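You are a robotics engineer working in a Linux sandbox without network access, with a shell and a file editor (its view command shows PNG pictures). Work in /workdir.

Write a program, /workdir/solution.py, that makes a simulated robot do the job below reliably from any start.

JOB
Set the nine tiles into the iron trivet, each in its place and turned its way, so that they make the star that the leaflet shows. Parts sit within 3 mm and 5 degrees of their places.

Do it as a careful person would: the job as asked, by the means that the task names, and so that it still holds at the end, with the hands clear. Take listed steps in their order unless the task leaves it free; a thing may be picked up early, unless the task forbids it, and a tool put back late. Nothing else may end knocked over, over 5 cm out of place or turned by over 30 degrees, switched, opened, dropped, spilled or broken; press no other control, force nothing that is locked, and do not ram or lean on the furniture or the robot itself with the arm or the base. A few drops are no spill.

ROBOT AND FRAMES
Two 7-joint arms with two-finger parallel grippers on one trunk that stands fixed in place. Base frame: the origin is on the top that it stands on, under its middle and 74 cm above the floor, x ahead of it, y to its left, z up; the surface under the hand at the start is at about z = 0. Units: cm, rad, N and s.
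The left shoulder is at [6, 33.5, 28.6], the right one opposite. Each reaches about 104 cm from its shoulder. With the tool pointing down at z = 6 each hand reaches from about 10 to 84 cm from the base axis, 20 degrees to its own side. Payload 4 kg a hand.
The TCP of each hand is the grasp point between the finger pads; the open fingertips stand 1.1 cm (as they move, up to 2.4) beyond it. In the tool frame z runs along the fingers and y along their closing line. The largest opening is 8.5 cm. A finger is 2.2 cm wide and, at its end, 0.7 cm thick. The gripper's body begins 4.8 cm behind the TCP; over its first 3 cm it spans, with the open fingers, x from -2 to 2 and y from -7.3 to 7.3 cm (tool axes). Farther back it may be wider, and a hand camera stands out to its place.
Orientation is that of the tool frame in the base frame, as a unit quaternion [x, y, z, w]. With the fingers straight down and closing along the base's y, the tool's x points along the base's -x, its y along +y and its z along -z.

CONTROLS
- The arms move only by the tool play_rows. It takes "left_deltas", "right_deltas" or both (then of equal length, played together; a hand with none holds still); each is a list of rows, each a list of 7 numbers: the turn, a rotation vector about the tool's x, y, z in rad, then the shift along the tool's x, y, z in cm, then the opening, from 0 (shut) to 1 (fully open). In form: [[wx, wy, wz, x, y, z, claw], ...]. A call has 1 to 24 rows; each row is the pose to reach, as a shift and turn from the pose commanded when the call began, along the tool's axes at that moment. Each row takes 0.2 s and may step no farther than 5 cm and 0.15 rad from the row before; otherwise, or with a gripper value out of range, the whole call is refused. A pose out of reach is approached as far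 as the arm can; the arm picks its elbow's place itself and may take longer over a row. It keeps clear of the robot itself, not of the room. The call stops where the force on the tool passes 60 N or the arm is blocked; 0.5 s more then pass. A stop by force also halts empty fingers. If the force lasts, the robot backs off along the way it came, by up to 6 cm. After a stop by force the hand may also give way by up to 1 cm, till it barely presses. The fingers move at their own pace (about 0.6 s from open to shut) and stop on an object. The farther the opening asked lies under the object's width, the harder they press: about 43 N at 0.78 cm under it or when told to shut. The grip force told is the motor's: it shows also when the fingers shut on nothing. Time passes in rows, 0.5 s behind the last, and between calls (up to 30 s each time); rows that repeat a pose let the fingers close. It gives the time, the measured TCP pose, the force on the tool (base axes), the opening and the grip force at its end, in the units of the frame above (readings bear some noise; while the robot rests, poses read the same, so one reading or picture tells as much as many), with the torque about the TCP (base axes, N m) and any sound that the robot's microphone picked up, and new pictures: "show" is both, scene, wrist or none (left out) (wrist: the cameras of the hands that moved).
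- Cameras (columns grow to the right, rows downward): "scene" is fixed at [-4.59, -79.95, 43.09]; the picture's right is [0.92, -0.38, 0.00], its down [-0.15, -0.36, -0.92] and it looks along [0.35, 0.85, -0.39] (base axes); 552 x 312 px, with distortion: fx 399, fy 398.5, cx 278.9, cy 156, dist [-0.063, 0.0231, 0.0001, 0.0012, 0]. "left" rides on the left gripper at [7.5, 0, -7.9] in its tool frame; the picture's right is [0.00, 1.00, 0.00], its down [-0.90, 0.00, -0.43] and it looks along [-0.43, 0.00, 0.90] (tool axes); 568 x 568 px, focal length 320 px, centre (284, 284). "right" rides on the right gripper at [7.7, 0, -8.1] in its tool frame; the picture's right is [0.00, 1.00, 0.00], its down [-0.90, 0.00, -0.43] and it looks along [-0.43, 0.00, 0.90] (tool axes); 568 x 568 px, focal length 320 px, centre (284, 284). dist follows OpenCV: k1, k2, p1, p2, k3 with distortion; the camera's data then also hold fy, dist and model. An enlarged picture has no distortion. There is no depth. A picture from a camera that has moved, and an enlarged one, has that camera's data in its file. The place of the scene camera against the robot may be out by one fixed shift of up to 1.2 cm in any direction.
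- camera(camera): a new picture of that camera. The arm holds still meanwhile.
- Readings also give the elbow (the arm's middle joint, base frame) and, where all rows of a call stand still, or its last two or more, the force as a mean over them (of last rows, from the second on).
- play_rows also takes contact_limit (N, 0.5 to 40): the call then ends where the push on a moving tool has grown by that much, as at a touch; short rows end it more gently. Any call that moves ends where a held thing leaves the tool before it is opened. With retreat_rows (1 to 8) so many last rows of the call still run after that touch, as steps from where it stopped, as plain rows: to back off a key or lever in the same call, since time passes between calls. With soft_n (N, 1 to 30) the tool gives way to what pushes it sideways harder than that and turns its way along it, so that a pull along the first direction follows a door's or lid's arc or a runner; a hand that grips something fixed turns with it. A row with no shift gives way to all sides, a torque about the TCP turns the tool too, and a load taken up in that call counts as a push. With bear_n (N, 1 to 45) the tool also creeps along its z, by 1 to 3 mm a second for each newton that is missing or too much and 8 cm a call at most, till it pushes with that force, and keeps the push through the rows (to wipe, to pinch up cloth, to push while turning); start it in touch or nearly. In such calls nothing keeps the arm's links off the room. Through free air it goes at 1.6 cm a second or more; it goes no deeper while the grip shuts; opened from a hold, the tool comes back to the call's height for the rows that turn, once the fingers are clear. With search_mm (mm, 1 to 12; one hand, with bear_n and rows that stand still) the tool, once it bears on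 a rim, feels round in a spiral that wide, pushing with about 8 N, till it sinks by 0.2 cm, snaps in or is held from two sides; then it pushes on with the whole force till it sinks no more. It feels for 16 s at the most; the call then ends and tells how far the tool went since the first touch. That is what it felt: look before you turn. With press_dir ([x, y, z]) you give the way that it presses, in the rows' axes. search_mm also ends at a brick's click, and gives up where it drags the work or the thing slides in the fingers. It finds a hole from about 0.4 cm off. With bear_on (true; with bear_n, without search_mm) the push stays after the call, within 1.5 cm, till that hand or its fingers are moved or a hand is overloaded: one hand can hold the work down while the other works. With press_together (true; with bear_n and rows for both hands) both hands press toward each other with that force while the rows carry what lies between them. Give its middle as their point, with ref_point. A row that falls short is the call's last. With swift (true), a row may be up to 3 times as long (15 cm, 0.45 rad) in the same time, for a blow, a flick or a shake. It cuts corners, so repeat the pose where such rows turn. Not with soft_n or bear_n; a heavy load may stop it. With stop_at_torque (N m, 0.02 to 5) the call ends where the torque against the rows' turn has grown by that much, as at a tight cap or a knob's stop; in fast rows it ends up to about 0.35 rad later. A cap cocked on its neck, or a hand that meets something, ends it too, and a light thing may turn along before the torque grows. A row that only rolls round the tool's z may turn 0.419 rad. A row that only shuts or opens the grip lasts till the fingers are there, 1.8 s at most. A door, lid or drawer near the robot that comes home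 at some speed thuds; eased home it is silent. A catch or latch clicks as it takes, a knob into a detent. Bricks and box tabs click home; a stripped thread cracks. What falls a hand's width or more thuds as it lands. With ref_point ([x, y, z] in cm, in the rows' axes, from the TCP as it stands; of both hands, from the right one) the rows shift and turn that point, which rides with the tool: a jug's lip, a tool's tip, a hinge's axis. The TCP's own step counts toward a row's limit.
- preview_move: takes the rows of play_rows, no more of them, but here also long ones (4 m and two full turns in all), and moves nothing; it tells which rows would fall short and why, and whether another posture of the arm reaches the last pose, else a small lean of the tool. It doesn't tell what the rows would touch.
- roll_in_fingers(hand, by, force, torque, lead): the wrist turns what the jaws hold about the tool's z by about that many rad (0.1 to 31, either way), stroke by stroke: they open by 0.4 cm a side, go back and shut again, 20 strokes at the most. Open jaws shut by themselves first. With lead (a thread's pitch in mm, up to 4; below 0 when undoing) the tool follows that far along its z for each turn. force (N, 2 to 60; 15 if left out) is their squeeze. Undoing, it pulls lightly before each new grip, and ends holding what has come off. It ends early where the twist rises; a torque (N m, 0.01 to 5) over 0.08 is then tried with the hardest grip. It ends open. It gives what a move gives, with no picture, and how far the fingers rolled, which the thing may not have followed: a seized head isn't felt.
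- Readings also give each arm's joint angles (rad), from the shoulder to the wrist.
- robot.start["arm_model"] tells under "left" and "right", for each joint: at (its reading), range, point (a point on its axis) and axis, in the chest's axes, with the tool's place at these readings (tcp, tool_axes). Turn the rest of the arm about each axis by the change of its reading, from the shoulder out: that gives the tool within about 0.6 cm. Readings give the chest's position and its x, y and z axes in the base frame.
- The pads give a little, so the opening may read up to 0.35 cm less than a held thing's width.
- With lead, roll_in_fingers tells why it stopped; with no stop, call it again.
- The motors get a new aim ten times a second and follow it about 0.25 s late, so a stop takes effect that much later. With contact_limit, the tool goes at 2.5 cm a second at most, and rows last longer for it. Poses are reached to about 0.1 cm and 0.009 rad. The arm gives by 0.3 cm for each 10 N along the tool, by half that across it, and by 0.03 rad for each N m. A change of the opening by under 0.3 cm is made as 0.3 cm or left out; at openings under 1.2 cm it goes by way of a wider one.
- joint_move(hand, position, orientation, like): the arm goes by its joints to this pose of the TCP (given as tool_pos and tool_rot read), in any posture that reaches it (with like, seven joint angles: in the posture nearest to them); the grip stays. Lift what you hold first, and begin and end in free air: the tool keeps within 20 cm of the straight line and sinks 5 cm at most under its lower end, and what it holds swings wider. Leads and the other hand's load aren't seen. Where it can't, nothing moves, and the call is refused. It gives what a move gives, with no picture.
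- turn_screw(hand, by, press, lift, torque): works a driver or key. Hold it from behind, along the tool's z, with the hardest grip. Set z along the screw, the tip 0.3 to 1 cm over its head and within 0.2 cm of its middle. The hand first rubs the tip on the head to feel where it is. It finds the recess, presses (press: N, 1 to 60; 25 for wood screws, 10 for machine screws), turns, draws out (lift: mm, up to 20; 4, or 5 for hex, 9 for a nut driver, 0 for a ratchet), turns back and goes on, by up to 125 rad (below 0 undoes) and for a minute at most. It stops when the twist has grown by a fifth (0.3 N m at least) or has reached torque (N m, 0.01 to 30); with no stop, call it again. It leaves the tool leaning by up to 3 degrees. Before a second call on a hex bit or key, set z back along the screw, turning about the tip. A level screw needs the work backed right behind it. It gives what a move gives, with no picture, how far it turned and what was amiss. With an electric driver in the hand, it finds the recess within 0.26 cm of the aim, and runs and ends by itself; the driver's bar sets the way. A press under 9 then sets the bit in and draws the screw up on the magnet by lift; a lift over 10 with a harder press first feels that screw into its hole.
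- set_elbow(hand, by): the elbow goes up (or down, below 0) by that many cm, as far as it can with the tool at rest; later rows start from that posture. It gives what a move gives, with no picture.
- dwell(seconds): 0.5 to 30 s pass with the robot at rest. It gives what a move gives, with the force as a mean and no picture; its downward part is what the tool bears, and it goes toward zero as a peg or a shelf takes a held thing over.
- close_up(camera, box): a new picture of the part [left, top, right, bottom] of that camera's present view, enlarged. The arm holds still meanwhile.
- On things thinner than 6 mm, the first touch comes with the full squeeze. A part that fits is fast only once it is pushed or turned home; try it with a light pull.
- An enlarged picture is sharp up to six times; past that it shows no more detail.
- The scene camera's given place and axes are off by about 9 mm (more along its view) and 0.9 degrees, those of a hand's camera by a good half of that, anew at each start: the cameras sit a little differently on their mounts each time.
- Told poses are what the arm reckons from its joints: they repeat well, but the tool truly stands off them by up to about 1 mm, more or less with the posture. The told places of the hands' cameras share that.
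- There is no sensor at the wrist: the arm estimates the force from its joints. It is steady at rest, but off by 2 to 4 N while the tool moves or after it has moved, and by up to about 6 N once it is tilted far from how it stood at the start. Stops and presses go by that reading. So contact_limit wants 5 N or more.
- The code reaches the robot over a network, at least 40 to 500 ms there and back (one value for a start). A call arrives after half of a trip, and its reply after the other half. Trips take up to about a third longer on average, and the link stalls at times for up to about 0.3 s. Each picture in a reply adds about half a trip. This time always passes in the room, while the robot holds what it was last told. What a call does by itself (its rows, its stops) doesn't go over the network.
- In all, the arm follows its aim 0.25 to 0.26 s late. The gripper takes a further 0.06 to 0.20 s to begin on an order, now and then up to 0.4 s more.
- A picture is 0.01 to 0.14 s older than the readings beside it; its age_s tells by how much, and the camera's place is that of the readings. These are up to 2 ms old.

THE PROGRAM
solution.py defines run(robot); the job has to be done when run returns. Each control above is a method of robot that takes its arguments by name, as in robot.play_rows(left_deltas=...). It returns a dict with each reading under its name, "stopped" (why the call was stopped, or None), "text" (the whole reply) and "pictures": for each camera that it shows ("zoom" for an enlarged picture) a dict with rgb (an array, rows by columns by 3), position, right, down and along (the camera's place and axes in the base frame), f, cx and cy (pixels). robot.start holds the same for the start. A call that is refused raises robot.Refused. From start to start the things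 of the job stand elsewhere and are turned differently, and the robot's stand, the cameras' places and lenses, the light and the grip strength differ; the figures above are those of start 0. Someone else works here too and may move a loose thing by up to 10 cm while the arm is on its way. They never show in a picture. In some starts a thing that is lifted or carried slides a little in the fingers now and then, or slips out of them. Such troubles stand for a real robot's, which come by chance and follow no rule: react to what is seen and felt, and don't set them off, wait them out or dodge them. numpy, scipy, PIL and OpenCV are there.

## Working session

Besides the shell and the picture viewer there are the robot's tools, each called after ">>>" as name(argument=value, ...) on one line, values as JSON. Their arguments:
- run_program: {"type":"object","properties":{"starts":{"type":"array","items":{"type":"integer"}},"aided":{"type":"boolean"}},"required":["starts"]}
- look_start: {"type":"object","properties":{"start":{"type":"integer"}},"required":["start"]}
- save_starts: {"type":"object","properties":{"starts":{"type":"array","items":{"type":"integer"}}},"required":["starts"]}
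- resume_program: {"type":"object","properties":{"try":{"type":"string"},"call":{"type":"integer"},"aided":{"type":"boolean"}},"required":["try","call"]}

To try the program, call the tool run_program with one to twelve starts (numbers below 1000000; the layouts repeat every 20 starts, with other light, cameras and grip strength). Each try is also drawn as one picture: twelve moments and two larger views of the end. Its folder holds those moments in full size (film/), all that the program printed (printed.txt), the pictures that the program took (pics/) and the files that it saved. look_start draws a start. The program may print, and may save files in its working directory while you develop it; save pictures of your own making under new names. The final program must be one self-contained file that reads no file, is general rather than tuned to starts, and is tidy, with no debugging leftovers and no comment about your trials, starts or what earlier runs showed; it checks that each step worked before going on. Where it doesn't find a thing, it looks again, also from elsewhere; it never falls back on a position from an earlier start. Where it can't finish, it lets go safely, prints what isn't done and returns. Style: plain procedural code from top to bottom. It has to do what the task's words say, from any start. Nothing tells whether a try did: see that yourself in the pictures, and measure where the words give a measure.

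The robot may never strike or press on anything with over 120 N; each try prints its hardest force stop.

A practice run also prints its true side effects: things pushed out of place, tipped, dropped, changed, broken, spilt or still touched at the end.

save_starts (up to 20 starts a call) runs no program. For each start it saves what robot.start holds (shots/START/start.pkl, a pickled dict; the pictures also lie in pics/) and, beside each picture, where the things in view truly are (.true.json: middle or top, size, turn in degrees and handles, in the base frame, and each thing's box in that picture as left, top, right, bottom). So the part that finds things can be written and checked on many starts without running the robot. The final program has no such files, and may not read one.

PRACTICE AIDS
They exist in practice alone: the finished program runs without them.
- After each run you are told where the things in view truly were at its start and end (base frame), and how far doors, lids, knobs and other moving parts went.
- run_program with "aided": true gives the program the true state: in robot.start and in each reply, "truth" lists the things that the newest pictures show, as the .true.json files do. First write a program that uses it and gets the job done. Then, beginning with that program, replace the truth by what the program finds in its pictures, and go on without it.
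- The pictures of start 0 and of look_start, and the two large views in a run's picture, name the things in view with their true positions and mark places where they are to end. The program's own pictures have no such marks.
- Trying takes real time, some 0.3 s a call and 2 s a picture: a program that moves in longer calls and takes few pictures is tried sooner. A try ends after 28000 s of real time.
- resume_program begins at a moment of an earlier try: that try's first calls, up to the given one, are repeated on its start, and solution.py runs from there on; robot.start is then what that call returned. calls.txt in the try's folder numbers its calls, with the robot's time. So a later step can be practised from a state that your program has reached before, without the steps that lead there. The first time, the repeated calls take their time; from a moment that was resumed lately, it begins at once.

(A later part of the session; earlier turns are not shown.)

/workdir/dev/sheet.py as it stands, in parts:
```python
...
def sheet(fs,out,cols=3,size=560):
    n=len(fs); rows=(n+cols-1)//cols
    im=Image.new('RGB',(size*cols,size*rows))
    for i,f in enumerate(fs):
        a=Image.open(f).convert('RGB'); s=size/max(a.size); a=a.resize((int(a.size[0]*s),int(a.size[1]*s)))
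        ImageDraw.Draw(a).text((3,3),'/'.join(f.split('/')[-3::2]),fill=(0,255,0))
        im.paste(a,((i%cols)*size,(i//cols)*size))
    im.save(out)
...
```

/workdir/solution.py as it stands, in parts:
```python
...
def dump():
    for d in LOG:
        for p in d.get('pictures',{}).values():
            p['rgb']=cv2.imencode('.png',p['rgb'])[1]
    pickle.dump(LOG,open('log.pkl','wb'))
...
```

```bash
cd /workdir; cat > dev/p1_head.py <<'EOF'
"""Sets the nine tiles into the iron trivet so that they make the star on the leaflet.

Units are cm and rad, and poses are 4 x 4 matrices. A tile's frame lies in the middle of its
top face, with the coloured corner toward +x +y. The trivet's frame lies on the table under
its middle, the leaflet's under the middle of its lower edge with x pointing behind the sheet.
"""
import itertools

import cv2
import numpy as np
from scipy.spatial.transform import Rotation

# The things of the job.
TILE, TILE_THICK = 4.8, 1.5
TILE_COUNT = {"yellow": 1, "red": 4, "blue": 4}
TRIVET, RIM, FLOOR = 20.9, 1.7, 1.1
POCKET, CHAMFER, SPACING = 4.9, 0.15, 6.6
BOARD = 0.8
LEAFLET_WIDTH, LEAFLET_HEIGHT, LEAFLET_DEPTH, LEAFLET_LEAN = 42.0, 26.5, 19.3, np.radians(30)

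# The pockets (away from the reader, to the reader's left) in the order of the leaflet's steps.
STEPS = [(0, 0), (1, 0), (0, 1), (0, -1), (-1, 0), (1, 1), (1, -1), (-1, 1), (-1, -1)]

# The hands.
SIDES = {"left": 1, "right": -1}
FULL_OPENING = 8.5
WIDE, NARROW, RELEASE, SQUEEZE = 6.6, 5.7, 5.45, 3.8
FINGER_HALF, FINGER_THICK = 1.1, 0.75
TIP = 2.1       # how far the fingertips stand beyond the TCP while they hold a tile
BITE = 0.7      # how far the fingertips reach down a tile's sides
WRIST = 31.0    # from the TCP back to the wrist joint
NEAR, FAR = 25.2, 71.5    # the usable distances from shoulder to wrist
TOUCH = 12.0    # the push, in N, at which a guarded move ends
HAND_BALLS = np.array([    # x, y, z and radius of balls that cover a hand, in the tool frame
    [0, 3.7, 0.8, 1.5], [0, -3.7, 0.8, 1.5], [0, 4.6, -2.5, 2.3], [0, -4.6, -2.5, 2.3],
    [0, 5.0, -5.8, 2.6], [0, -5.0, -5.8, 2.6], [8.0, 0, -8.6, 2.4], [-4.2, 0, -9.0, 2.6],
    [0, 0, -10.5, 4.5], [0, 0, -17, 4.8], [0, 0, -24, 4.8], [0, 0, -31, 6.0], [0, 0, 2.0, 2.9]])

UP = np.array([0.0, 0.0, 1.0])
DOWNWARD = np.diag([-1.0, 1.0, -1.0, 1.0])
SQUARE = np.array([[1, 1], [-1, 1], [-1, -1], [1, -1]], float)


# ---------------------------------------------------------------- geometry

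def pose(turn=(0, 0, 0), place=(0, 0, 0)):
    result = np.eye(4)
    result[:3, :3] = cv2.Rodrigues(np.array(turn, float))[0]
    result[:3, 3] = place
    return result


def shifted(frame, by):
    return pose(place=by) @ frame


def apply(frame, points):
    return np.asarray(points, float) @ frame[:3, :3].T + frame[:3, 3]


def inverse(frame):
    return np.linalg.inv(frame)


def turn_of(frame):
    return Rotation.from_matrix(frame[:3, :3]).as_rotvec()


def yaw_of(frame):
    return np.arctan2(frame[1, 0] - frame[0, 1], frame[0, 0] + frame[1, 1])


def tilt_of(frame):
    return np.arccos(min(1.0, frame[2, 2]))


def wrap(angle, period=2 * np.pi):
    return (angle + period / 2) % period - period / 2


def apart(first, second):
    """The distance and the angle between two poses."""
    between = inverse(first) @ second
    return np.linalg.norm(between[:3, 3]), np.linalg.norm(turn_of(between))


def box_corners(low, high):
    return np.array(list(itertools.product(*zip(low, high))), float)


def box_distance(frame, low, high, points):
    """The distance of points from a box, negative inside it."""
    local = apply(inverse(frame), points)
    beyond = np.maximum(np.array(low) - local, local - np.array(high))
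    return np.linalg.norm(np.maximum(beyond, 0), axis=-1) + np.minimum(beyond.max(-1), 0)


def tool_pose(stance):
    """The tool pose for a stance: x, y, z, lean about x, lean about y, heading of the camera."""
    return pose((*stance[3:5], 0), stance[:3]) @ pose((0, 0, stance[5])) @ DOWNWARD


def stance_of(tool):
    upright = tool @ DOWNWARD
    lean = np.cross(UP, upright[:3, 2]) / np.sinc(tilt_of(upright) / np.pi)
    return np.array([*tool[:3, 3], *lean[:2], yaw_of(upright)])


TILE_BOX = ((-TILE / 2, -TILE / 2, -TILE_THICK), (TILE / 2, TILE / 2, 0))
TRIVET_BOX = ((-TRIVET / 2, -TRIVET / 2, 0), (TRIVET / 2, TRIVET / 2, RIM))


EOF
cat > dev/p3_motion.py <<'EOF'
# ---------------------------------------------------------------- arm model and routes

def shoulder(job, hand):
    return np.array(job["arms"][hand]["point"][1]) + job["reading"]["chest position"]


def arm_at(job, hand, joints):
    """The tool pose at these joint angles, with a point on each joint's axis and the axes."""
    arm = job["arms"][hand]
    frame = pose(place=job["reading"]["chest position"])
    points, axes = [], []
    for point, axis, turn in zip(arm["point"], arm["axis"], joints - np.array(arm["at"])):
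        points.append(apply(frame, point))
        axes.append(frame[:3, :3] @ axis)
        link = pose(np.array(axis) * turn)
        link[:3, 3] = point - link[:3, :3] @ point
        frame = frame @ link
    tool = pose(place=arm["tcp"])
    tool[:3, :3] = np.transpose(arm["tool_axes"])
    return frame @ tool, np.array(points), np.array(axes)


def joints_after(job, hand, joints, path):
    """The joint angles after following a path, or None where a joint comes near its end."""
    low, high = np.transpose(job["arms"][hand]["range"])
    spare = np.array([0.15, 0.15, 0.15, 0.0, 0.15, 0.1, 0.2])
    low, high = np.minimum(low + spare, joints - 0.03), np.maximum(high - spare, joints + 0.03)
    for aim in [*path, path[-1]]:
        tool, points, axes = arm_at(job, hand, joints)
        jacobian = np.vstack([np.cross(axes, tool[:3, 3] - points).T / 100, axes.T])
        error = np.r_[(aim[:3, 3] - tool[:3, 3]) / 100, turn_of(aim @ inverse(tool))]
        joints = joints + jacobian.T @ np.linalg.solve(
            jacobian @ jacobian.T + 1e-4 * np.eye(6), error)
        if np.any(joints < low) or np.any(joints > high):
            return None
    return joints


def stretch(job, hand, tool):
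    return np.linalg.norm(apply(tool, (0, 0, -WRIST)) - shoulder(job, hand))


def room(job, hand, path):
    """The least gap, along a path, between the hand and the leaflet or the rest of the robot."""
    balls = np.array([apply(tool, HAND_BALLS[:, :3]) for tool in path])
    posts = [(0.0, 0.0)] + [shoulder(job, either)[:2] for either in SIDES]
    gaps = [np.linalg.norm(balls[..., :2] - post, axis=-1) - 5.5 for post in posts]
    other = next(either for either in SIDES if either != hand)
    for ball, radius in zip(apply(job["aim"][other], HAND_BALLS[:, :3]), HAND_BALLS[:, 3]):
        gaps.append(np.linalg.norm(balls - ball, axis=-1) - radius - 2)
    if job["leaflet"] is not None:
        x, y, z = np.moveaxis(apply(inverse(job["leaflet"]), balls), -1, 0)
        face = z * np.sin(LEAFLET_LEAN) - x * np.cos(LEAFLET_LEAN)
        gaps.append(np.max([face, abs(y) - LEAFLET_WIDTH / 2, z - LEAFLET_HEIGHT,
                            x - LEAFLET_DEPTH], axis=0))
    return (np.min(gaps, axis=0) - HAND_BALLS[:, 3]).min()


def glide(stances, step=3.5):
    """Tool poses, one for each row, along straight lines between stances."""
    path = []
    for start, end in zip(stances, stances[1:]):
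        change = end - start
        count = int(np.ceil(max(np.linalg.norm(change[:3]) / step,
                                np.linalg.norm(change[3:]) / 0.12, 1)))
        path += [tool_pose(start + change * row / count) for row in range(1, count + 1)]
    return path


def kept_in_reach(job, hand, tool):
    """The pose pushed outward as far as the folded elbow needs."""
    wrist = apply(tool, (0, 0, -WRIST)) - shoulder(job, hand)
    out = np.linalg.norm(wrist[:2])
    missing = np.sqrt(max(NEAR ** 2 - wrist[2] ** 2, 0)) - out
    return shifted(tool, (*wrist[:2] / out * max(missing, 0), 0))


def route(job, hand, joints, start, goal, height):
    """A free path that crosses at the given height or above, and the joint angles at its end."""
    first, last = stance_of(start), stance_of(goal)
    gap = min(1.5, room(job, hand, [start, goal]) - 0.2)
    short = wrap(last[5] - first[5])
    back = -job["leaflet"][:3, 0] if job["leaflet"] is not None else np.zeros(3)
    for turn in (short, short - np.copysign(2 * np.pi, short)):
        last[5] = first[5] + turn
        for rise, away, share in itertools.product((0, 8, 26), (0, 8, 16), (0.5, 0, 1)):
            lifted, above = first.copy(), last.copy()
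            lifted[2], above[2] = max(first[2], height + rise), max(last[2], height + rise)
            middle = (lifted + above) / 2 + np.r_[back * away, 0, 0, 0]
            middle[5] = first[5] + turn * share
            path = [kept_in_reach(job, hand, tool)
                    for tool in glide([first, lifted, middle, above, last])]
            if room(job, hand, path) >= gap and max(stretch(job, hand, t) for t in path) < FAR + 1:
                end = joints_after(job, hand, joints, path)
                if end is not None:
                    return path, end
                break
    return None, None


# ---------------------------------------------------------------- moving

def tool_now(job, hand):
    tool = pose(place=job["reading"][hand + "_tool_pos"])
    tool[:3, :3] = Rotation.from_quat(job["reading"][hand + "_tool_rot"]).as_matrix()
    return tool


def joints_now(job, hand):
    return np.array(job["reading"][hand + "_joint angles"])


def play(job, hand, path, guarded=False):
    """Plays tool poses as rows, at the hand's present opening. True if the hand got there."""
    rows = []
    for before, tool in zip([job["aim"][hand], *path], path):
        distance, angle = apart(before, tool)
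        count = int(max(distance / 4.8, angle / 0.145)) + 1
        between = inverse(before) @ tool
        rows += [before @ pose(turn_of(between) * row / count, between[:3, 3] * row / count)
                 for row in range(1, count + 1)]
    while rows:
        now, rows = rows[:24], rows[24:]
        steps = [inverse(job["aim"][hand]) @ tool for tool in now]
        claw = job["opening"][hand] / FULL_OPENING
        order = {hand + "_deltas": [[*map(float, [*turn_of(s), *s[:3, 3]]), claw] for s in steps]}
        if guarded:
            order["contact_limit"] = TOUCH
        reply = job["robot"].play_rows(**order)
        job["reading"].update(reply)
        tool = tool_now(job, hand)
        distance, angle = apart(now[-1], tool)
        if reply["stopped"] or distance > 0.8 or angle > 0.06:
            job["aim"][hand] = tool
            return False
        # The readings scatter about the commanded pose, so they only nudge the estimate of it.
        off = inverse(now[-1]) @ tool
        job["aim"][hand] = now[-1] @ pose(turn_of(off) * 0.25, off[:3, 3] * 0.25)
    return True


def move_straight(job, hand, goals, step=2.0, guarded=False):
    stances = [stance_of(tool) for tool in [job["aim"][hand], *goals]]
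    for before, stance in zip(stances, stances[1:]):
        stance[5] = before[5] + wrap(stance[5] - before[5])
    return play(job, hand, glide(stances, step), guarded)


def set_opening(job, hand, opening):
    job["opening"][hand] = opening
    play(job, hand, [job["aim"][hand]] * 2)


def travel(job, hand, goal, height=9.0):
    """Takes the hand to a pose through free air. True if it got there."""
    path, _ = route(job, hand, joints_now(job, hand), job["aim"][hand], goal, height)
    return path is not None and play(job, hand, path)


def parking_pose(job, hand):
    bearing = SIDES[hand] * 0.9
    place = shoulder(job, hand)[:2] + 36 * np.array([np.cos(bearing), np.sin(bearing)])
    return tool_pose([*place, 24, 0, 0, bearing + np.pi])


def park(job, hand):
    if apart(job["aim"][hand], parking_pose(job, hand))[0] > 3:
        travel(job, hand, parking_pose(job, hand), 16)


def make_way(job, hand):
    park(job, next(other for other in SIDES if other != hand))


EOF
cat > dev/exp4.py <<'EOF'
import pickle
LOG=[]
def snap(job,hand,tag,**kw):
    r=job['robot'].camera(camera=hand); job['reading'].update(r)
    p=dict(r['pictures'][hand]); p['rgb']=cv2.imencode('.png',p['rgb'])[1]
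    LOG.append(dict(tag=tag,hand=hand,pic=p,truth=r.get('truth'),tool=tool_now(job,hand),width=job['reading'][hand+'_gripper_width'],**kw))
    return r
def true_tiles(truth):
    out=[]
    boards=[t for t in truth if 'board' in t['name']]
    for t in truth:
        if not t['name'].endswith(' tile'): continue
        c=np.array(t['centre']); T=pose((0,0,np.radians(t['yaw']+180)))
        if t['tilt']>3 and boards:
            b=min(boards,key=lambda b:np.linalg.norm(c-b['centre'])); B=pose((0,0,np.radians(b['yaw'])),b['centre'])
            l=apply(inverse(B),c)[:2]; k=np.argmax(abs(l)-np.array(b['size'][:2])/2); d=B[:3,k]*np.sign(l[k])
            T=pose(np.cross(UP,d)*np.radians(t['tilt']))@T
        T[:3,3]=c+T[:3,2]*.75
        out.append(dict(colour={'ce':'yellow','st':'red','co':'blue'}[t['name'][:2]],pose=T))
    return out
def run(robot):
    job=dict(robot=robot,reading=dict(robot.start),arms=robot.start['arm_model'],leaflet=None,opening={h:WIDE for h in SIDES})
    job['aim']={h:tool_now(job,h) for h in SIDES}
    things={t['name']+str(t['centre']):t for t in robot.start['truth']}
    def rep(h,ok,what):
        print(what,h,ok,np.round(stance_of(tool_now(job,h)),2),np.round(joints_now(job,h),2),job['reading'][h+'_elbow'],job['reading']['stopped'],job['reading']['t'])
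    for h in SIDES:
        move_straight(job,h,[shifted(job['aim'][h],(0,0,38-job['aim'][h][2,3]))],4)
    for h,sg in SIDES.items():
        rep(h,travel(job,h,tool_pose([37,sg*16,38,0,.1,0]),38),'over')
    for h in SIDES:
        r=snap(job,h,'over'); things.update({t['name']+str(t['centre']):t for t in r['truth']})
    truth=list(things.values())
    tv=[t for t in truth if t['name']=='iron trivet'][0]; lf=[t for t in truth if 'leaflet' in t['name']][0]
    job['leaflet']=pose((0,0,np.radians(lf['yaw']+90)),(*lf['centre'][:2],0))@pose(place=(-9.65,0,0))
    tiles=true_tiles(truth)
    rng=np.random.default_rng(int(abs(robot.start['left_tool_pos'][0])*100))
    for h,sg in SIDES.items():
        make_way(job,h)
        d=np.array(tv['centre'][:2])-shoulder(job,h)[:2]; az=np.arctan2(d[1],d[0])
        for u in (1.0,3.6):
            rep(h,travel(job,h,tool_pose([*tv['centre'][:2],17,0,0,az+sg*u]),17),'cal'); snap(job,h,'cal')
        for t in tiles:
            if (apply(inverse(job['leaflet']),t['pose'][:3,3])[1]-apply(inverse(job['leaflet']),tv['centre'])[1])*sg<0: continue
            done=False
            for lean in (0,.12,-.12,.24,-.24,.36,-.36):
                for k in rng.permutation(4):
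                    G=t['pose']@pose((0,0,k*np.pi/2))@pose((0,lean,0),(0,0,2.5))@DOWNWARD@pose(place=(0,0,-TIP))
                    if not NEAR<stretch(job,h,G)<FAR or room(job,h,[G])<.8: continue
                    if route(job,h,joints_now(job,h),job['aim'][h],G,9)[0] is None: continue
                    rep(h,travel(job,h,G),'tile'); snap(job,h,'tile',target=t); done=True; break
                if done: break
            if not done: print('NO WAY',t)
    pickle.dump(LOG,open('log.pkl','wb'))
EOF
cat dev/p1_head.py dev/p3_motion.py dev/exp4.py > solution.py; python3 -c "import solution"
```

```text
(no output)
```

>>> run_program(starts=[0,10], aided=true)

```text
start 0: the program ran to its end; ended at 88 s after 38 calls; force stops 0; side effects: none; picture: runs/008_start0/film.png
truly, at the start (base frame, cm): iron trivet middle [26.5, 0.0, 0.9], turned -90.0 degrees; centre tile middle [29.0, -20.4, 1.6], turned -87.0 degrees; star point tile middle [22.0, 29.6, 1.6], turned 4.0 degrees; corner tile middle [28.8, 22.5, 1.6], turned -106.0 degrees; star point tile middle [32.6, 15.1, 1.5], turned 12.0 degrees; corner tile middle [26.9, -36.3, 1.2], turned -170.0 degrees; star point tile middle [20.2, -20.4, 1.6], turned -88.0 degrees; corner tile middle [36.7, 26.2, 1.6], turned 153.0 degrees; star point tile middle [36.7, -28.8, 1.6], turned 103.0 degrees; corner tile middle [39.3, -18.0, 1.6], turned -86.0 degrees; star trivet leaflet middle [54.0, 0.0, 13.3], turned -90.0 degrees; left tile board middle [27.0, 25.0, 0.4], turned -90.0 degrees; right tile board middle [29.0, -25.0, 0.4], turned -90.0 degrees
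truly, at the end (base frame, cm): iron trivet middle [26.5, 0.0, 0.9], turned -90.0 degrees; centre tile middle [25.4, -28.9, 1.6], turned -83.0 degrees; star point tile middle [22.0, 29.6, 1.6], turned 4.0 degrees; corner tile middle [28.8, 22.5, 1.6], turned -106.0 degrees; star point tile middle [32.6, 15.1, 1.5], turned 12.0 degrees; corner tile middle [26.9, -36.3, 1.2], turned -170.0 degrees; star point tile middle [20.2, -20.4, 1.6], turned -88.0 degrees; corner tile middle [36.7, 26.2, 1.6], turned 153.0 degrees; star point tile middle [36.7, -28.8, 1.6], turned 103.0 degrees; corner tile middle [39.3, -18.0, 1.6], turned -86.0 degrees; right tile board middle [29.0, -25.0, 0.4], turned -90.0 degrees; star trivet leaflet middle [54.0, 0.0, 13.3], turned -90.0 degrees; left tile board middle [27.0, 25.0, 0.4], turned -90.0 degrees
over left True [36.97 15.97 38.    0.    0.1   0.  ] [ 0.01  0.2  -0.56  1.44  0.05  1.62  2.57] [14.01, 33.5, 69.9] None 3.8
over right True [ 37.   -15.98  37.96   0.     0.1   -0.  ] [-0.4   0.38 -1.26  1.43  0.28  1.66  2.3 ] [19.3, -39.69, 68.01] None 6.1
cal left True [ 2.645e+01 -1.000e-02  1.697e+01 -0.000e+00  0.000e+00 -2.000e-02] [ 0.56  0.43 -0.61  1.89  0.3   0.91  1.84] [20.91, 24.4, 67.01] None 18.4
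cal left True [ 2.660e+01  1.000e-02  1.699e+01 -0.000e+00  0.000e+00  2.580e+00] [ 1.03  0.35  0.03  1.91 -0.02  0.88 -0.43] [14.01, 20.7, 68.0] None 24.2
tile left True [ 2.252e+01  2.961e+01  6.920e+00 -2.000e-02  2.400e-01  7.000e-02] [-0.21  0.44 -0.41  2.48  0.23  0.5   2.67] [23.0, 37.1, 66.9] None 30.1
tile left True [28.87 22.47  6.95  0.    0.   -0.28] [ 0.1   0.41 -0.4   2.44  0.46  0.36  2.51] [22.6, 31.81, 67.18] None 32.3
tile left True [32.6  13.73  6.68  0.26  0.   -1.36] [ 1.52  0.83  1.11  2.09 -0.67  0.88 -1.81] [8.59, 1.59, 56.51] None 43.3
tile left True [36.71 26.21  6.99  0.    0.    2.67] [ 0.44  0.46  0.29  2.27 -0.29  0.45  0.55] [23.1, 25.61, 66.31] None 48.8
cal right True [ 2.653e+01 -0.000e+00  1.688e+01 -0.000e+00  0.000e+00  2.000e-02] [ 0.25  0.67 -1.18  1.88  0.7   1.09  1.45] [31.11, -27.61, 61.99] None 61.7
cal right True [ 2.654e+01 -1.000e-02  1.689e+01 -0.000e+00  0.000e+00 -2.590e+00] [ 0.65  0.41 -0.48  1.89  0.23  0.9  -0.69] [19.4, -23.49, 67.31] None 67.5
tile right True [ 29.01 -20.47   6.88   0.     0.    -1.52] [ 0.04  0.46 -0.58  2.4   0.65  0.42  0.44] [24.51, -32.79, 66.42] None 71.0
tile right True [ 2.69e+01 -3.75e+01  6.40e+00  2.90e-01  2.00e-02 -1.40e+00] [-1.26  0.68 -0.97  2.44  0.63  0.49  1.52] [13.2, -58.21, 61.51] None 73.7
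tile right True [ 2.069e+01 -2.029e+01  6.850e+00 -1.000e-02  2.400e-01  3.000e-02] [-0.26  0.76 -1.15  2.42  0.82  0.74  1.63] [33.39, -41.2, 59.5] None 77.9
tile right True [ 36.67 -28.75   6.93   0.    -0.    -2.91] [-0.07  0.46 -0.26  2.27  0.26  0.44 -0.17] [24.58, -34.8, 66.28] None 85.2
tile right True [ 39.31 -17.97   6.94  -0.     0.    -3.07] [ 0.28  0.53 -0.2   2.09  0.2   0.54 -0.55] [26.61, -27.7, 64.9] None 87.3

start 10: the program ran to its end; ended at 91 s after 38 calls; force stops 0; side effects: none; picture: runs/008_start10/film.png
truly, at the start (base frame, cm): iron trivet middle [37.1, -18.4, 0.9], turned -45.0 degrees; centre tile middle [52.6, -32.8, 1.6], turned -42.0 degrees; star point tile middle [12.3, -2.4, 1.6], turned 49.0 degrees; corner tile middle [21.6, -8.7, 1.6], turned 72.0 degrees; star point tile middle [32.3, -0.6, 1.5], turned -77.0 degrees; corner tile middle [57.8, -46.2, 1.6], turned -1.0 degrees; star point tile middle [67.6, -31.1, 1.6], turned 36.0 degrees; corner tile middle [21.1, 10.9, 1.4], turned -6.0 degrees; star point tile middle [65.9, -40.6, 1.4], turned 49.0 degrees; corner tile middle [57.6, -22.7, 1.6], turned -127.0 degrees; star trivet leaflet middle [55.8, -0.7, 13.3], turned -45.0 degrees; right tile board middle [55.9, -36.0, 0.4], turned -45.0 degrees
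truly, at the end (base frame, cm): iron trivet middle [37.1, -18.4, 0.9], turned -45.0 degrees; centre tile middle [51.9, -42.1, 1.6], turned -44.0 degrees; star point tile middle [12.3, -2.4, 1.6], turned 49.0 degrees; corner tile middle [21.6, -8.7, 1.6], turned 72.0 degrees; star point tile middle [32.3, -0.6, 1.5], turned -77.0 degrees; corner tile middle [57.8, -46.2, 1.6], turned -1.0 degrees; star point tile middle [67.6, -31.1, 1.6], turned 36.0 degrees; corner tile middle [21.1, 10.9, 1.4], turned -6.0 degrees; star point tile middle [65.9, -40.6, 1.4], turned 49.0 degrees; corner tile middle [57.6, -22.7, 1.6], turned -127.0 degrees; left tile board middle [19.1, -2.1, 0.4], turned -45.0 degrees; right tile board middle [55.9, -36.0, 0.4], turned -45.0 degrees; star trivet leaflet middle [55.8, -0.7, 13.3], turned -45.0 degrees
over left True [36.98 16.03 37.98 -0.    0.1  -0.  ] [ 0.3   0.17 -0.19  1.45 -0.02  1.61  2.65] [12.59, 31.5, 70.11] None 5.1
over right False [ 45.09 -43.15  38.    -0.     0.     0.  ] [ 0.55  0.33  1.16  1.41 -0.3   1.6  -2.56] [18.4, -26.39, 68.22] None 5.1
cal left True [ 3.706e+01 -1.839e+01  1.693e+01  0.000e+00  0.000e+00 -3.000e-02] [ 0.93  0.82 -0.21  1.08  0.16  1.26  2.05] [24.69, 8.8, 57.51] None 14.3
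cal left True [ 37.1  -18.43  16.99  -0.     0.     2.56] [ 1.21  0.82  0.4   1.1  -0.3   1.28 -0.26] [17.6, 4.39, 57.19] None 20.1
tile left True [12.34 -2.33  6.95  0.   -0.    2.42] [ 1.62  0.52  0.3   2.13 -0.28  0.54 -0.39] [5.51, 12.0, 65.02] None 23.4
tile left True [21.53 -8.74  7.   -0.   -0.   -0.31] [ 0.94  0.68 -0.4   1.82  0.39  0.72  1.89] [21.89, 12.19, 61.5] None 31.1
tile left True [31.56  0.25  6.71 -0.16 -0.16 -2.92] [ 1.24  0.54  0.42  2.18 -0.68  0.3  -0.48] [13.61, 12.41, 64.5] None 40.4
tile left True [20.33 11.16  6.61  0.09 -0.18 -1.66] [ 2.    0.63  1.1   2.45 -0.83  0.5  -1.71] [-3.7, 9.59, 62.19] None 44.1
cal right True [ 37.05 -18.38  16.98   0.     0.    -0.54] [ 0.37  0.27 -0.08  2.04  0.03  0.83  2.13] [16.59, -29.4, 69.1] None 52.1
cal right True [ 37.07 -18.4   17.02   0.     0.     3.13] [ 0.82  0.28  0.48  2.06 -0.17  0.84 -0.25] [14.49, -24.69, 69.0] None 57.9
tile right True [ 52.62 -32.81   6.93  -0.     0.    -0.73] [-0.1   0.68 -0.14  1.75  0.14  0.72  2.29] [32.1, -36.12, 61.51] None 63.6
tile right True [ 5.775e+01 -4.623e+01  6.960e+00  0.000e+00 -0.000e+00 -2.000e-02] [ 0.34  1.06  1.17  1.53 -1.02  1.25 -2.16] [41.29, -21.71, 48.49] None 75.8
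tile right True [ 67.57 -31.14   6.97   0.    -0.     2.19] [ 0.36  1.03  0.76  1.16 -0.69  1.2  -0.56] [40.31, -20.79, 49.7] None 81.3
tile right True [ 66.75 -41.57   6.63   0.17   0.17   2.43] [-0.01  1.15  0.61  0.81 -0.66  1.53 -0.25] [44.6, -33.99, 45.29] None 83.5
tile right True [ 57.62 -22.63   6.97  -0.     0.    -0.65] [ 0.19  0.77 -0.01  1.53  0.01  0.84  2.29] [34.81, -27.99, 58.91] None 91.2
```

```bash
cd /workdir; ls runs; cat runs/*_start0/printed.txt runs/009_start10/printed.txt | cut -c1-200
```

```text
002_start1
003_start10
004_start12
005_start12
006_start12
007_start12
008_start0
008_start10
over left True [36.97 15.97 38.    0.    0.1   0.  ] [ 0.01  0.2  -0.56  1.44  0.05  1.62  2.57] [14.01, 33.5, 69.9] None 3.8
over right True [ 37.   -15.98  37.96   0.     0.1   -0.  ] [-0.4   0.38 -1.26  1.43  0.28  1.66  2.3 ] [19.3, -39.69, 68.01] None 6.1
cal left True [ 2.645e+01 -1.000e-02  1.697e+01 -0.000e+00  0.000e+00 -2.000e-02] [ 0.56  0.43 -0.61  1.89  0.3   0.91  1.84] [20.91, 24.4, 67.01] None 18.4
cal left True [ 2.660e+01  1.000e-02  1.699e+01 -0.000e+00  0.000e+00  2.580e+00] [ 1.03  0.35  0.03  1.91 -0.02  0.88 -0.43] [14.01, 20.7, 68.0] None 24.2
tile left True [ 2.252e+01  2.961e+01  6.920e+00 -2.000e-02  2.400e-01  7.000e-02] [-0.21  0.44 -0.41  2.48  0.23  0.5   2.67] [23.0, 37.1, 66.9] None 30.1
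tile left True [28.87 22.47  6.95  0.    0.   -0.28] [ 0.1   0.41 -0.4   2.44  0.46  0.36  2.51] [22.6, 31.81, 67.18] None 32.3
tile left True [32.6  13.73  6.68  0.26  0.   -1.36] [ 1.52  0.83  1.11  2.09 -0.67  0.88 -1.81] [8.59, 1.59, 56.51] None 43.3
tile left True [36.71 26.21  6.99  0.    0.    2.67] [ 0.44  0.46  0.29  2.27 -0.29  0.45  0.55] [23.1, 25.61, 66.31] None 48.8
cal right True [ 2.653e+01 -0.000e+00  1.688e+01 -0.000e+00  0.000e+00  2.000e-02] [ 0.25  0.67 -1.18  1.88  0.7   1.09  1.45] [31.11, -27.61, 61.99] None 61.7
cal right True [ 2.654e+01 -1.000e-02  1.689e+01 -0.000e+00  0.000e+00 -2.590e+00] [ 0.65  0.41 -0.48  1.89  0.23  0.9  -0.69] [19.4, -23.49, 67.31] None 67.5
tile right True [ 29.01 -20.47   6.88   0.     0.    -1.52] [ 0.04  0.46 -0.58  2.4   0.65  0.42  0.44] [24.51, -32.79, 66.42] None 71.0
tile right True [ 2.69e+01 -3.75e+01  6.40e+00  2.90e-01  2.00e-02 -1.40e+00] [-1.26  0.68 -0.97  2.44  0.63  0.49  1.52] [13.2, -58.21, 61.51] None 73.7
tile right True [ 2.069e+01 -2.029e+01  6.850e+00 -1.000e-02  2.400e-01  3.000e-02] [-0.26  0.76 -1.15  2.42  0.82  0.74  1.63] [33.39, -41.2, 59.5] None 77.9
tile right True [ 36.67 -28.75   6.93   0.    -0.    -2.91] [-0.07  0.46 -0.26  2.27  0.26  0.44 -0.17] [24.58, -34.8, 66.28] None 85.2
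tile right True [ 39.31 -17.97   6.94  -0.     0.    -3.07] [ 0.28  0.53 -0.2   2.09  0.2   0.54 -0.55] [26.61, -27.7, 64.9] None 87.3cat: runs/009_start10/printed.txt: No such file or directory
```

```bash
cd /workdir; python3 - <<'EOF'
import re
s=open('dev/p3_motion.py').read()
s=s.replace("for turn in (short, short - np.copysign(2 * np.pi, short)):","for turn in sorted((short, short - 2 * np.pi, short + 2 * np.pi), key=abs):")
open('dev/p3_motion.py','w').write(s)
s=open('dev/p1_head.py').read()
s=s.replace("BITE = 0.7 ","BITE = 0.85")
open('dev/p1_head.py','w').write(s)
EOF
cat > dev/p4_task.py <<'EOF'
# ---------------------------------------------------------------- looking round

def take_view(job, hand):
    reply = job["robot"].camera(camera=hand)
    job["reading"].update(reply)
    return make_view(job, hand, reply["pictures"][hand])


def winding(job, hand, tool):
    """The camera's heading counted from the arm's own; the wrist can't turn through zero."""
    out = apply(tool, (0, 0, -WRIST)) - shoulder(job, hand)
    return (stance_of(tool)[5] - np.arctan2(out[1], out[0])) % (2 * np.pi)


def look_at(job, hand, spot, height, shun=None):
    """A view of a spot on the table from the nearest heading that differs from the one to shun."""
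    now = winding(job, hand, job["aim"][hand])
    options = []
    for heading, ahead in itertools.product(np.arange(0, 2 * np.pi, np.pi / 8), (0, 6, 12)):
        back = (0.2 * height - 5 + ahead) * np.array([np.cos(heading), np.sin(heading)])
        tool = tool_pose([*(spot[:2] - back), height, 0, 0, heading])
        wound = winding(job, hand, tool)
        if (NEAR < stretch(job, hand, tool) < FAR and room(job, hand, [tool]) > 1.5
                and 0.3 < wound < 2 * np.pi - 0.3
                and (shun is None or abs(wrap(heading - shun)) > 1.8)):
            options.append((abs(wound - now) + 0.5 * ahead, tool))
    for _, tool in sorted(options, key=lambda option: option[0])[:5]:
        if travel(job, hand, tool, max(height, 12)):
            return take_view(job, hand)
    return None


def nearest_hand(job, spot):
    return min(SIDES, key=lambda hand: abs(np.linalg.norm((spot - shoulder(job, hand))[:2]) - 30))


def look_from_above(job, spot, height, shun=None):
    hand = nearest_hand(job, spot)
    make_way(job, hand)
    return look_at(job, hand, spot, height, shun)


def search_spots(job):
    """Spots that cover the table within reach, those near the trivet first."""
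    middle = job["trivet"][:3, 3] if job["trivet"] is not None else np.array([30.0, 0, 0])
    spots = [np.array([x, y, 0.0]) for x in (18, 40, 62) for y in (-48, -24, 0, 24, 48)]
    return sorted(spots, key=lambda spot: np.linalg.norm(spot - middle))


def find_layout(job):
    """Finds the trivet and the leaflet from high above, and returns the views taken."""
    for hand in SIDES:
        tool = job["aim"][hand]
        move_straight(job, hand, [shifted(tool, UP * max(36 - tool[2, 3], 2))], 3.5)
    views = []
    for hand, side in SIDES.items():
        travel(job, hand, tool_pose([37, 16 * side, 36, 0, 0.1, 0]), 36)
        views.append(take_view(job, hand))
    spots = search_spots(job)
    new = list(views)
    while True:
        for view in new:
            if job["trivet"] is None:
                job["trivet"] = find_trivet(view)
            if job["leaflet"] is None:
                job["leaflet"], job["star"] = find_leaflet(view)
        if job["trivet"] is not None and job["leaflet"] is not None:
            return views
        if not spots:
            raise RuntimeError("the trivet or the leaflet can't be found")
        view = look_from_above(job, spots.pop(0), 36)
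        new = [view] if view else []
        views += new


def set_trivet(job, trivet):
    """Notes the trivet's pose, with its x toward the leaflet."""
    lean = wrap(yaw_of(trivet) - yaw_of(job["leaflet"]), np.pi / 2)
    job["trivet"] = pose((0, 0, yaw_of(job["leaflet"]) + lean), (*trivet[:2, 3], 0))


def calibrate(job, hand):
    """Learns how the hand's camera sits on its mount from two opposite views of the trivet."""
    make_way(job, hand)
    views, shun = [], None
    for _ in range(6):
        view = look_at(job, hand, job["trivet"][:3, 3], 17, shun)
        trivet = find_trivet(view) if view else None
        shun = stance_of(job["aim"][hand])[5]
        if trivet is None:
            find_trivet_again(job, hand)
            views = []
            continue
        set_trivet(job, trivet)
        views.append(view)
        if len(views) > 1:
            mount, trivet = fit_mount(views[-2:], job["trivet"])
            if mount is not None:
                job["mount"][hand] = mount
                set_trivet(job, trivet)
                return
    raise RuntimeError(f"the {hand} camera can't be checked against the trivet")


def find_trivet_again(job, hand):
    shun = None
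    for height in (24, 32, 32):
        view = look_at(job, hand, job["trivet"][:3, 3], height, shun)
        trivet = find_trivet(view) if view else None
        if trivet is not None:
            set_trivet(job, trivet)
            return
        shun = stance_of(job["aim"][hand])[5]
    raise RuntimeError("the trivet can't be found again")


def note_tiles(job, view):
    """Enters the loose tiles that a view shows in the list of tiles, and returns them."""
    seen = []
    for colour, frame in find_tiles(job, view):
        if any(apart(frame, seat(job, step))[0] < 2.5 for step in job["done"]):
            continue
        distance = np.linalg.norm(frame[:3, 3] - view["eye"][:3, 3])
        known = [tile for tile in job["tiles"] if tile["colour"] == colour
                 and np.linalg.norm((frame - tile["pose"])[:2, 3]) < 2.5]
        if known:
            tile = known[0]
            if colour == "yellow":
                frame = squared_to(frame, tile["pose"])
            shift, turn = apart(frame, tile["pose"])
            if distance < max(tile["seen from"], 18) or shift > 1.2 or turn > 0.35:
                tile.update({"pose": frame, "seen from": distance})
        else:
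            tile = {"colour": colour, "pose": frame, "seen from": distance, "failed": []}
            job["tiles"].append(tile)
        seen.append(tile)
    return seen


def squared_to(frame, like):
    """The frame turned by quarter turns about its z so that it comes nearest to another."""
    quarters = np.round(wrap(yaw_of(like) - yaw_of(frame)) / (np.pi / 2))
    return frame @ pose((0, 0, quarters * np.pi / 2))


def forget(job, tile):
    job["tiles"] = [other for other in job["tiles"] if other is not tile]


def tiles_missing(job):
    colours = [tile["colour"] for tile in job["tiles"]]
    colours += [job["star"][step][0] for step in job["done"]]
    return [colour for colour, count in TILE_COUNT.items() if colours.count(colour) < count]


def search_tiles(job, first_spots):
    """Looks at one spot after another, the first ones from two sides, till no tile is missing."""
    looks = [(spot, 24, again) for spot in first_spots for again in (False, True)]
    looks += [(spot, 30, False) for spot in search_spots(job)]
    for spot, height, again in looks:
        if not tiles_missing(job):
            return
        shun = stance_of(job["aim"][nearest_hand(job, spot)])[5] if again else None
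        view = look_from_above(job, spot, height, shun)
        if view:
            note_tiles(job, view)


def flanks(job):
    """The spots to either side of the trivet, the one with fewer known tiles first."""
    sides = [apply(inverse(job["trivet"]), tile["pose"][:3, 3])[1] for tile in job["tiles"]]
    side = -1 if np.sum(np.sign(sides)) >= 0 else 1
    return [apply(job["trivet"], (3, way * 26, 0)) for way in (side, -side)]


# ---------------------------------------------------------------- choosing a grip

def seat(job, step):
    """The pose of the tile that is set at this step."""
    place = (step[0] * SPACING, step[1] * SPACING, FLOOR + TILE_THICK)
    return job["trivet"] @ pose((0, 0, job["star"][step][1]), place)


def grip_pose(side, lean):
    """The tool's pose in the frame of the tile that it holds."""
    depth = BITE - FINGER_HALF * abs(np.sin(lean))
    return (pose((0, 0, side * np.pi / 2)) @ pose((0, lean, 0), (0, 0, -depth))
            @ DOWNWARD @ pose(place=(0, 0, -TIP)))


def fingertip_points(tool, opening):
    across = np.array([opening / 2, opening / 2 + FINGER_THICK])
    return apply(tool, list(itertools.product(np.linspace(-FINGER_HALF, FINGER_HALF, 5),
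                                              np.r_[across, -across], (TIP, TIP - 0.7))))


def finger_room(job, tile, tool, opening):
    """The gap between the open fingertips and the trivet or the other tiles."""
    points = fingertip_points(tool, opening)
    others = [other["pose"] for other in job["tiles"] if other is not tile]
    others += [seat(job, step) for step in job["done"]]
    gaps = [box_distance(other, *TILE_BOX, points).min() for other in others]
    return min(gaps + [box_distance(job["trivet"], *TRIVET_BOX, points).min() + 0.35])


def grip_cost(job, plan):
    """How awkward a plan is; infinite if it can't be done."""
    hand, tile = plan["hand"], plan["tile"]
    take, put = tile["pose"] @ plan["grip"], plan["goal"] @ plan["grip"]
    stretches = [stretch(job, hand, shifted(tool, UP * up)) for tool in (take, put) for up in (0, 4)]
    if min(stretches) < NEAR - 0.2 or max(stretches) > FAR:
        return np.inf
    gap = room(job, hand, [take, put])
    fingers = finger_room(job, tile, take, plan["opening"])
    if gap < 0.4 or fingers < 0.15:
        return np.inf
    winds = np.array([winding(job, hand, tool) for tool in (job["aim"][hand], take, put)])
    return (6 * abs(plan["lean"]) + 0.15 * max(max(stretches) - 55, 0) + max(2 - gap, 0)
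            + 3 * max(0.7 - fingers, 0) + 1.0 * (plan["opening"] == NARROW)
            + 0.5 * (hand != job["busy hand"]) + 0.15 * abs(np.diff(winds)).sum()
            + 3 * np.maximum(abs(winds[1:] - np.pi) - 2.6, 0).sum()
            + 3 * tile["failed"].count((hand, plan["side"])) + 1.0 * len(tile["failed"]))


def over(frame, grip, height):
    return shifted(frame @ grip, UP * height)


def choose_plan(job, tiles, goal):
    """The easiest way to bring one of these tiles to the goal, or None."""
    plans = []
    for tile, hand, side in itertools.product(tiles, SIDES, range(4)):
        quarters = range(4) if tile["colour"] == "yellow" else [0]
        for quarter, opening in itertools.product(quarters, (WIDE, NARROW)):
            found = []
            for lean in (0, 0.1, -0.1, 0.2, -0.2, 0.3, -0.3, 0.4, -0.4, 0.5, -0.5):
                plan = {"tile": tile, "hand": hand, "side": side, "lean": lean,
                        "opening": opening, "grip": grip_pose(side, lean),
                        "goal": goal @ pose((0, 0, quarter * np.pi / 2))}
                plan["cost"] = grip_cost(job, plan)
                if plan["cost"] < np.inf:
                    found.append(plan)
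                if len(found) == 2:
                    break
            plans += found
    for plan in sorted(plans, key=lambda plan: plan["cost"])[:24]:
        hand, grip = plan["hand"], plan["grip"]
        take = over(plan["tile"]["pose"], grip, LOOK)
        path, joints = route(job, hand, joints_now(job, hand), job["aim"][hand], take, CROSS)
        if path and route(job, hand, joints, take, over(plan["goal"], grip, HOVER), CROSS)[0]:
            return plan
    return None


# ---------------------------------------------------------------- setting a tile

def holding(job, hand):
    return (job["opening"][hand] == SQUEEZE
            and abs(job["reading"][hand + "_gripper_width"] - TILE) < 0.35)


def raise_hand(job, hand, by):
    move_straight(job, hand, [shifted(job["aim"][hand], UP * by)])


def close_in(job, plan):
    """Brings the hand over the tile and measures it there. True if it is ready to be taken."""
    hand, tile = plan["hand"], plan["tile"]
    make_way(job, hand)
    job["busy hand"] = hand
    job["opening"][hand] = plan["opening"]
    arrived = travel(job, hand, over(tile["pose"], plan["grip"], LOOK), CROSS)
    for _ in range(3):
        if not arrived:
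            break
        before = tile["pose"]
        if not any(other is tile for other in note_tiles(job, take_view(job, hand))):
            forget(job, tile)
            search_tiles(job, [before[:3, 3]])
            for other in job["tiles"]:
                if apart(other["pose"], before)[0] < 2.5:
                    other["failed"] = tile["failed"] + [(hand, plan["side"])]
            return False
        if grip_cost(job, plan) > plan["cost"] + 2:
            return False
        shift, turn = apart(before, tile["pose"])
        if shift < 0.7 and turn < 0.08:
            return True
        arrived = move_straight(job, hand, [over(tile["pose"], plan["grip"], LOOK)])
    tile["failed"].append((hand, plan["side"]))
    return False


def pick_up(job, plan):
    """Takes the measured tile by two sides and lifts it. True if the hand holds it."""
    hand, tile = plan["hand"], plan["tile"]
    take = tile["pose"] @ plan["grip"]
    above = tile["pose"] @ pose(place=(0, 0, 1.8)) @ plan["grip"]
    move_straight(job, hand, [above])
    move_straight(job, hand, [take], 0.5, guarded=True)
    if apart(tool_now(job, hand), take)[0] < 0.45:
        set_opening(job, hand, SQUEEZE)
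        if holding(job, hand):
            forget(job, tile)
            move_straight(job, hand, [above, over(tile["pose"], plan["grip"], LOOK)], 1.0)
            return True
        set_opening(job, hand, plan["opening"])
    tile["failed"].append((hand, plan["side"]))
    raise_hand(job, hand, LOOK + 1)
    return False


def line_up(job, plan, step):
    """Holds the tile just over its pocket; returns the tool pose that seats it, or None."""
    hand = plan["hand"]
    held = inverse(plan["grip"])
    quarter = inverse(seat(job, step)) @ plan["goal"]
    for _ in range(6):
        hover = over(seat(job, step) @ quarter, inverse(held), HOVER)
        if apart(job["aim"][hand], hover)[0] < 1.5:
            move_straight(job, hand, [hover])
        else:
            travel(job, hand, hover, CROSS)
        if not holding(job, hand):
            return None
        view = take_view(job, hand)
        measured = fit_held_tile(view, plan["tile"]["colour"], held)
        held = held if measured is None else measured
        trivet = track_trivet(job, view, held)
        if trivet is None:
            find_trivet_again(job, hand)
            continue
        set_trivet(job, trivet)
        put = seat(job, step) @ quarter @ inverse(held)
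        shift, turn = apart(view["tool"], shifted(put, UP * HOVER))
        if shift < 0.5 and turn < 0.05:
            return put
    return None


def put_in(job, plan, step):
    """Lowers the held tile into its pocket, lets go and looks whether it sits."""
    hand = plan["hand"]
    for _ in range(3):
        put = line_up(job, plan, step)
        if put is None:
            break
        lowest = fingertip_points(put, TILE)[:, 2].min()
        put = shifted(put, UP * max(-0.08, RIM + 0.05 - lowest))
        move_straight(job, hand, [shifted(put, UP * 0.95)])
        move_straight(job, hand, [put], 0.25, guarded=True)
        if not holding(job, hand) or tool_now(job, hand)[2, 3] < put[2, 3] + 0.3:
            break
        raise_hand(job, hand, HOVER - 0.5)
    spot = apply(tool_now(job, hand), (0, 0, TIP))
    if holding(job, hand):
        let_go(job, hand)
    else:
        print(f"The {plan['tile']['colour']} tile slipped out of the fingers.")
    job["opening"][hand] = RELEASE
    raise_hand(job, hand, LOOK + 0.5)
    check_seat(job, take_view(job, hand), step)
    search_tiles(job, [spot])


def let_go(job, hand):
    """Lowers the tile till it rests on something, and opens the fingers."""
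    tool = job["aim"][hand]
    if tool[2, 3] > 4.6:
        move_straight(job, hand, [shifted(tool, UP * (2.4 - tool[2, 3]))], 0.4, guarded=True)
    set_opening(job, hand, RELEASE)


def check_seat(job, view, step):
    """Counts the step as done if the view shows its tile lying flat in its pocket."""
    if is_seated(job, view, step):
        job["tiles"] = [tile for tile in job["tiles"]
                        if apart(tile["pose"], seat(job, step))[0] > 2.5]
        job["done"].append(step)
    else:
        note_tiles(job, view)


def set_tile(job, step):
    colour = job["star"][step][0]
    for _ in range(12):
        if step in job["done"]:
            return
        tiles = [tile for tile in job["tiles"] if tile["colour"] == colour]
        on_trivet = [tile for tile in tiles
                     if box_distance(job["trivet"], *TRIVET_BOX, tile["pose"][:3, 3]) < 2]
        if not tiles:
            search_tiles(job, flanks(job))
            if colour in tiles_missing(job) and not any(t["colour"] == colour for t in job["tiles"]):
                raise RuntimeError(f"no loose {colour} tile can be found")
            continue
        plan = choose_plan(job, on_trivet or tiles, seat(job, step))
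        if plan is None:
            raise RuntimeError(f"no {colour} tile can be gripped")
        if close_in(job, plan) and pick_up(job, plan):
            put_in(job, plan, step)
    if step not in job["done"]:
        raise RuntimeError(f"the {colour} tile can't be seated")


def run(robot):
    job = {"robot": robot, "reading": dict(robot.start), "arms": robot.start["arm_model"],
           "opening": {hand: WIDE for hand in SIDES}, "mount": {hand: np.eye(4) for hand in SIDES},
           "trivet": None, "leaflet": None, "star": None, "tiles": [], "done": [],
           "busy hand": "right"}
    job["aim"] = {hand: tool_now(job, hand) for hand in SIDES}
    try:
        views = find_layout(job)
        for hand in SIDES:
            calibrate(job, hand)
        for view in views:
            note_tiles(job, remounted(job, view))
        search_tiles(job, flanks(job))
        for step in STEPS:
            set_tile(job, step)
        print("All nine tiles sit in the trivet.")
    except (RuntimeError, robot.Refused) as trouble:
        print(f"Not finished, because {trouble}. {9 - len(job['done'])} tiles aren't set.")
    for hand in SIDES:
        if holding(job, hand):
            let_go(job, hand)
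        park(job, hand)
EOF
python3 - <<'EOF'
s=open('/workdir/dev/p1_head.py').read()
s=s.replace("HAND_BALLS = np","LOOK, HOVER, CROSS = 3.4, 1.8, 8.0    # heights over a tile, over its seat, and of the TCP on its way\nHAND_BALLS = np",1)
open('/workdir/dev/p1_head.py','w').write(s)
EOF
cat > dev/stub_vision.py <<'EOF'
def make_view(job,hand,picture):
    told=np.eye(4); told[:3]=np.transpose([picture[k] for k in ('right','down','along','position')])
    return dict(hand=hand,told=told,eye=told,tool=tool_now(job,hand),truth=job['reading']['truth'])
def remounted(job,view): return view
def find_trivet(view):
    for t in view['truth']:
        if t['name']=='iron trivet': return pose((0,0,np.radians(t['yaw'])),(*t['centre'][:2],0))
def track_trivet(job,view,held): return find_trivet(view)
def find_leaflet(view):
    star={(0,0):('yellow',0.)}
    for k in range(4):
        R=pose((0,0,k*np.pi/2))
        star[tuple(int(round(v)) for v in apply(R,(1,0,0))[:2])]=('red',(k+1)*np.pi/2)
        star[tuple(int(round(v)) for v in apply(R,(1,1,0))[:2])]=('blue',k*np.pi/2)
    for lf in view['truth']:
        if 'leaflet' in lf['name']: return pose((0,0,np.radians(lf['yaw']+90)),(*lf['centre'][:2],0))@pose(place=(-9.65,0,0)),star
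    return None,None
def fit_mount(views,trivet): return np.eye(4),trivet
def find_tiles(job,view):
    out=[]
    for t in true_tiles(view['truth']):
        c=apply(inverse(view['eye']),t['pose'][:3,3]); u=c[:2]/c[2]
        if c[2]>0 and abs(u[0])<.8 and -.8<u[1]<.3: out.append((t['colour'],t['pose']))
    return out
def fit_held_tile(view,colour,held):
    nominal=view['tool']@held
    t=min(true_tiles(view['truth']),key=lambda t:apart(t['pose'],nominal)[0])
    T=nominal.copy(); T[:3,3]=t['centre']+T[:3,2]*.75
    print('   held: off',np.round((inverse(view['tool'])@T-held)[:3,3],2),'tilt',t['tilt'])
    return inverse(view['tool'])@T
def is_seated(job,view,step):
    S=seat(job,step)
    t=min(true_tiles(view['truth']),key=lambda t:apart(t['pose'],S)[0])
    print('   seat',step,np.round(apart(t['pose'],S),2),t['tilt'])
    return apart(t['pose'],S)[0]<.25 and t['tilt']<2
EOF
cat > dev/hooks.py <<'EOF'


# ================= development hooks =================
import pickle as _pickle, sys as _sys, time as _time, traceback as _tb
np.set_printoptions(precision=2,suppress=True,linewidth=200)
_LOG=[]; _BOARDS={}
def true_tiles(truth):
    out=[]
    _BOARDS.update({t['name']:t for t in truth if 'board' in t['name']})
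    for t in truth:
        if not t['name'].endswith(' tile'): continue
        c=np.array(t['centre']); T=pose((0,0,np.radians(t['yaw']+180)))
        if t['tilt']>3 and _BOARDS and c[2]<1.75:
            b=min(_BOARDS.values(),key=lambda b:np.linalg.norm(c-b['centre'])); B=pose((0,0,np.radians(b['yaw'])),b['centre'])
            l=apply(inverse(B),c)[:2]; k=np.argmax(abs(l)-np.array(b['size'][:2])/2); d=B[:3,k]*np.sign(l[k])
            T=pose(np.cross(UP,d)*np.radians(t['tilt']))@T
        T[:3,3]=c+T[:3,2]*.75
        out.append(dict(colour={'ce':'yellow','st':'red','co':'blue'}[t['name'][:2]],pose=T,centre=c,tilt=t['tilt']))
    return out
_make_view=make_view
def make_view(job,hand,picture):
    import copy
    names=[]; f=_sys._getframe(1)
    while f and len(names)<5: names.append(f.f_code.co_name); f=f.f_back
    names=[n for n in names if n not in ('take_view','_w')]
    p=dict(picture); p['rgb']=cv2.imencode('.png',p['rgb'])[1]
    st={k:copy.deepcopy(v) for k,v in job.items() if k not in ('robot','reading','arms')}
    st['reading']={k:v for k,v in job['reading'].items() if k not in ('pictures','text','arm_model')}
    _LOG.append(dict(tag=names,hand=hand,pic=p,truth=job['reading'].get('truth'),job=st,plan=copy.deepcopy(_PLAN.get('plan')),step=_PLAN.get('step')))
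    print('  view',len(_LOG)-1,hand,names[:2],'t',job['reading']['t'])
    return _make_view(job,hand,picture)
_PLAN={}
_choose=choose_plan
def choose_plan(job,tiles,goal,*a,**k):
    t0=_time.process_time(); p=_choose(job,tiles,goal,*a,**k); _PLAN['plan']=p
    if p: print('PLAN',p['tile']['colour'],p['tile']['pose'][:3,3],'tilt %.0f'%np.degrees(tilt_of(p['tile']['pose'])),p['hand'],'side',p['side'],'lean',p['lean'],p['opening'],'cost %.1f'%p['cost'],'cpu %.1f'%(_time.process_time()-t0))
    else: print('PLAN none')
    return p
_set_tile=set_tile
def set_tile(job,step):
    _PLAN['step']=step; print('STEP',step); return _set_tile(job,step)
_play=play
def play(job,hand,path,guarded=False):
    ok=_play(job,hand,path,guarded); r=job['reading']
    if not ok or guarded: print('  play' if ok else '  PLAYFAIL',_sys._getframe(2).f_code.co_name,hand,'guarded' if guarded else '',tool_now(job,hand)[:3,3],'err',(tool_now(job,hand)-path[-1])[:3,3],'F',r[hand+'_wrist_force'],'w',r[hand+'_gripper_width'],'elb',r[hand+'_elbow'][2],'q7',r[hand+'_joint angles'][6],'t',r['t'],(r['stopped'] or '')[:150], '' if ok or r['stopped'] else r['text'][-300:])
    return ok
_travel=travel
def travel(job,hand,goal,*a):
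    ok=_travel(job,hand,goal,*a)
    if not ok: print('  TRAVELFAIL',hand,_sys._getframe(1).f_code.co_name,stance_of(job['aim'][hand]),stance_of(goal),joints_now(job,hand))
    return ok
_run=run
def run(robot):
    try: _run(robot)
    finally:
        _pickle.dump(_LOG,open('log.pkl','wb')); print('cpu',_time.process_time())
EOF
cat dev/p1_head.py dev/stub_vision.py dev/p3_motion.py dev/p4_task.py dev/hooks.py > solution.py; python3 -c "import solution"
```

```text
(no output)
```

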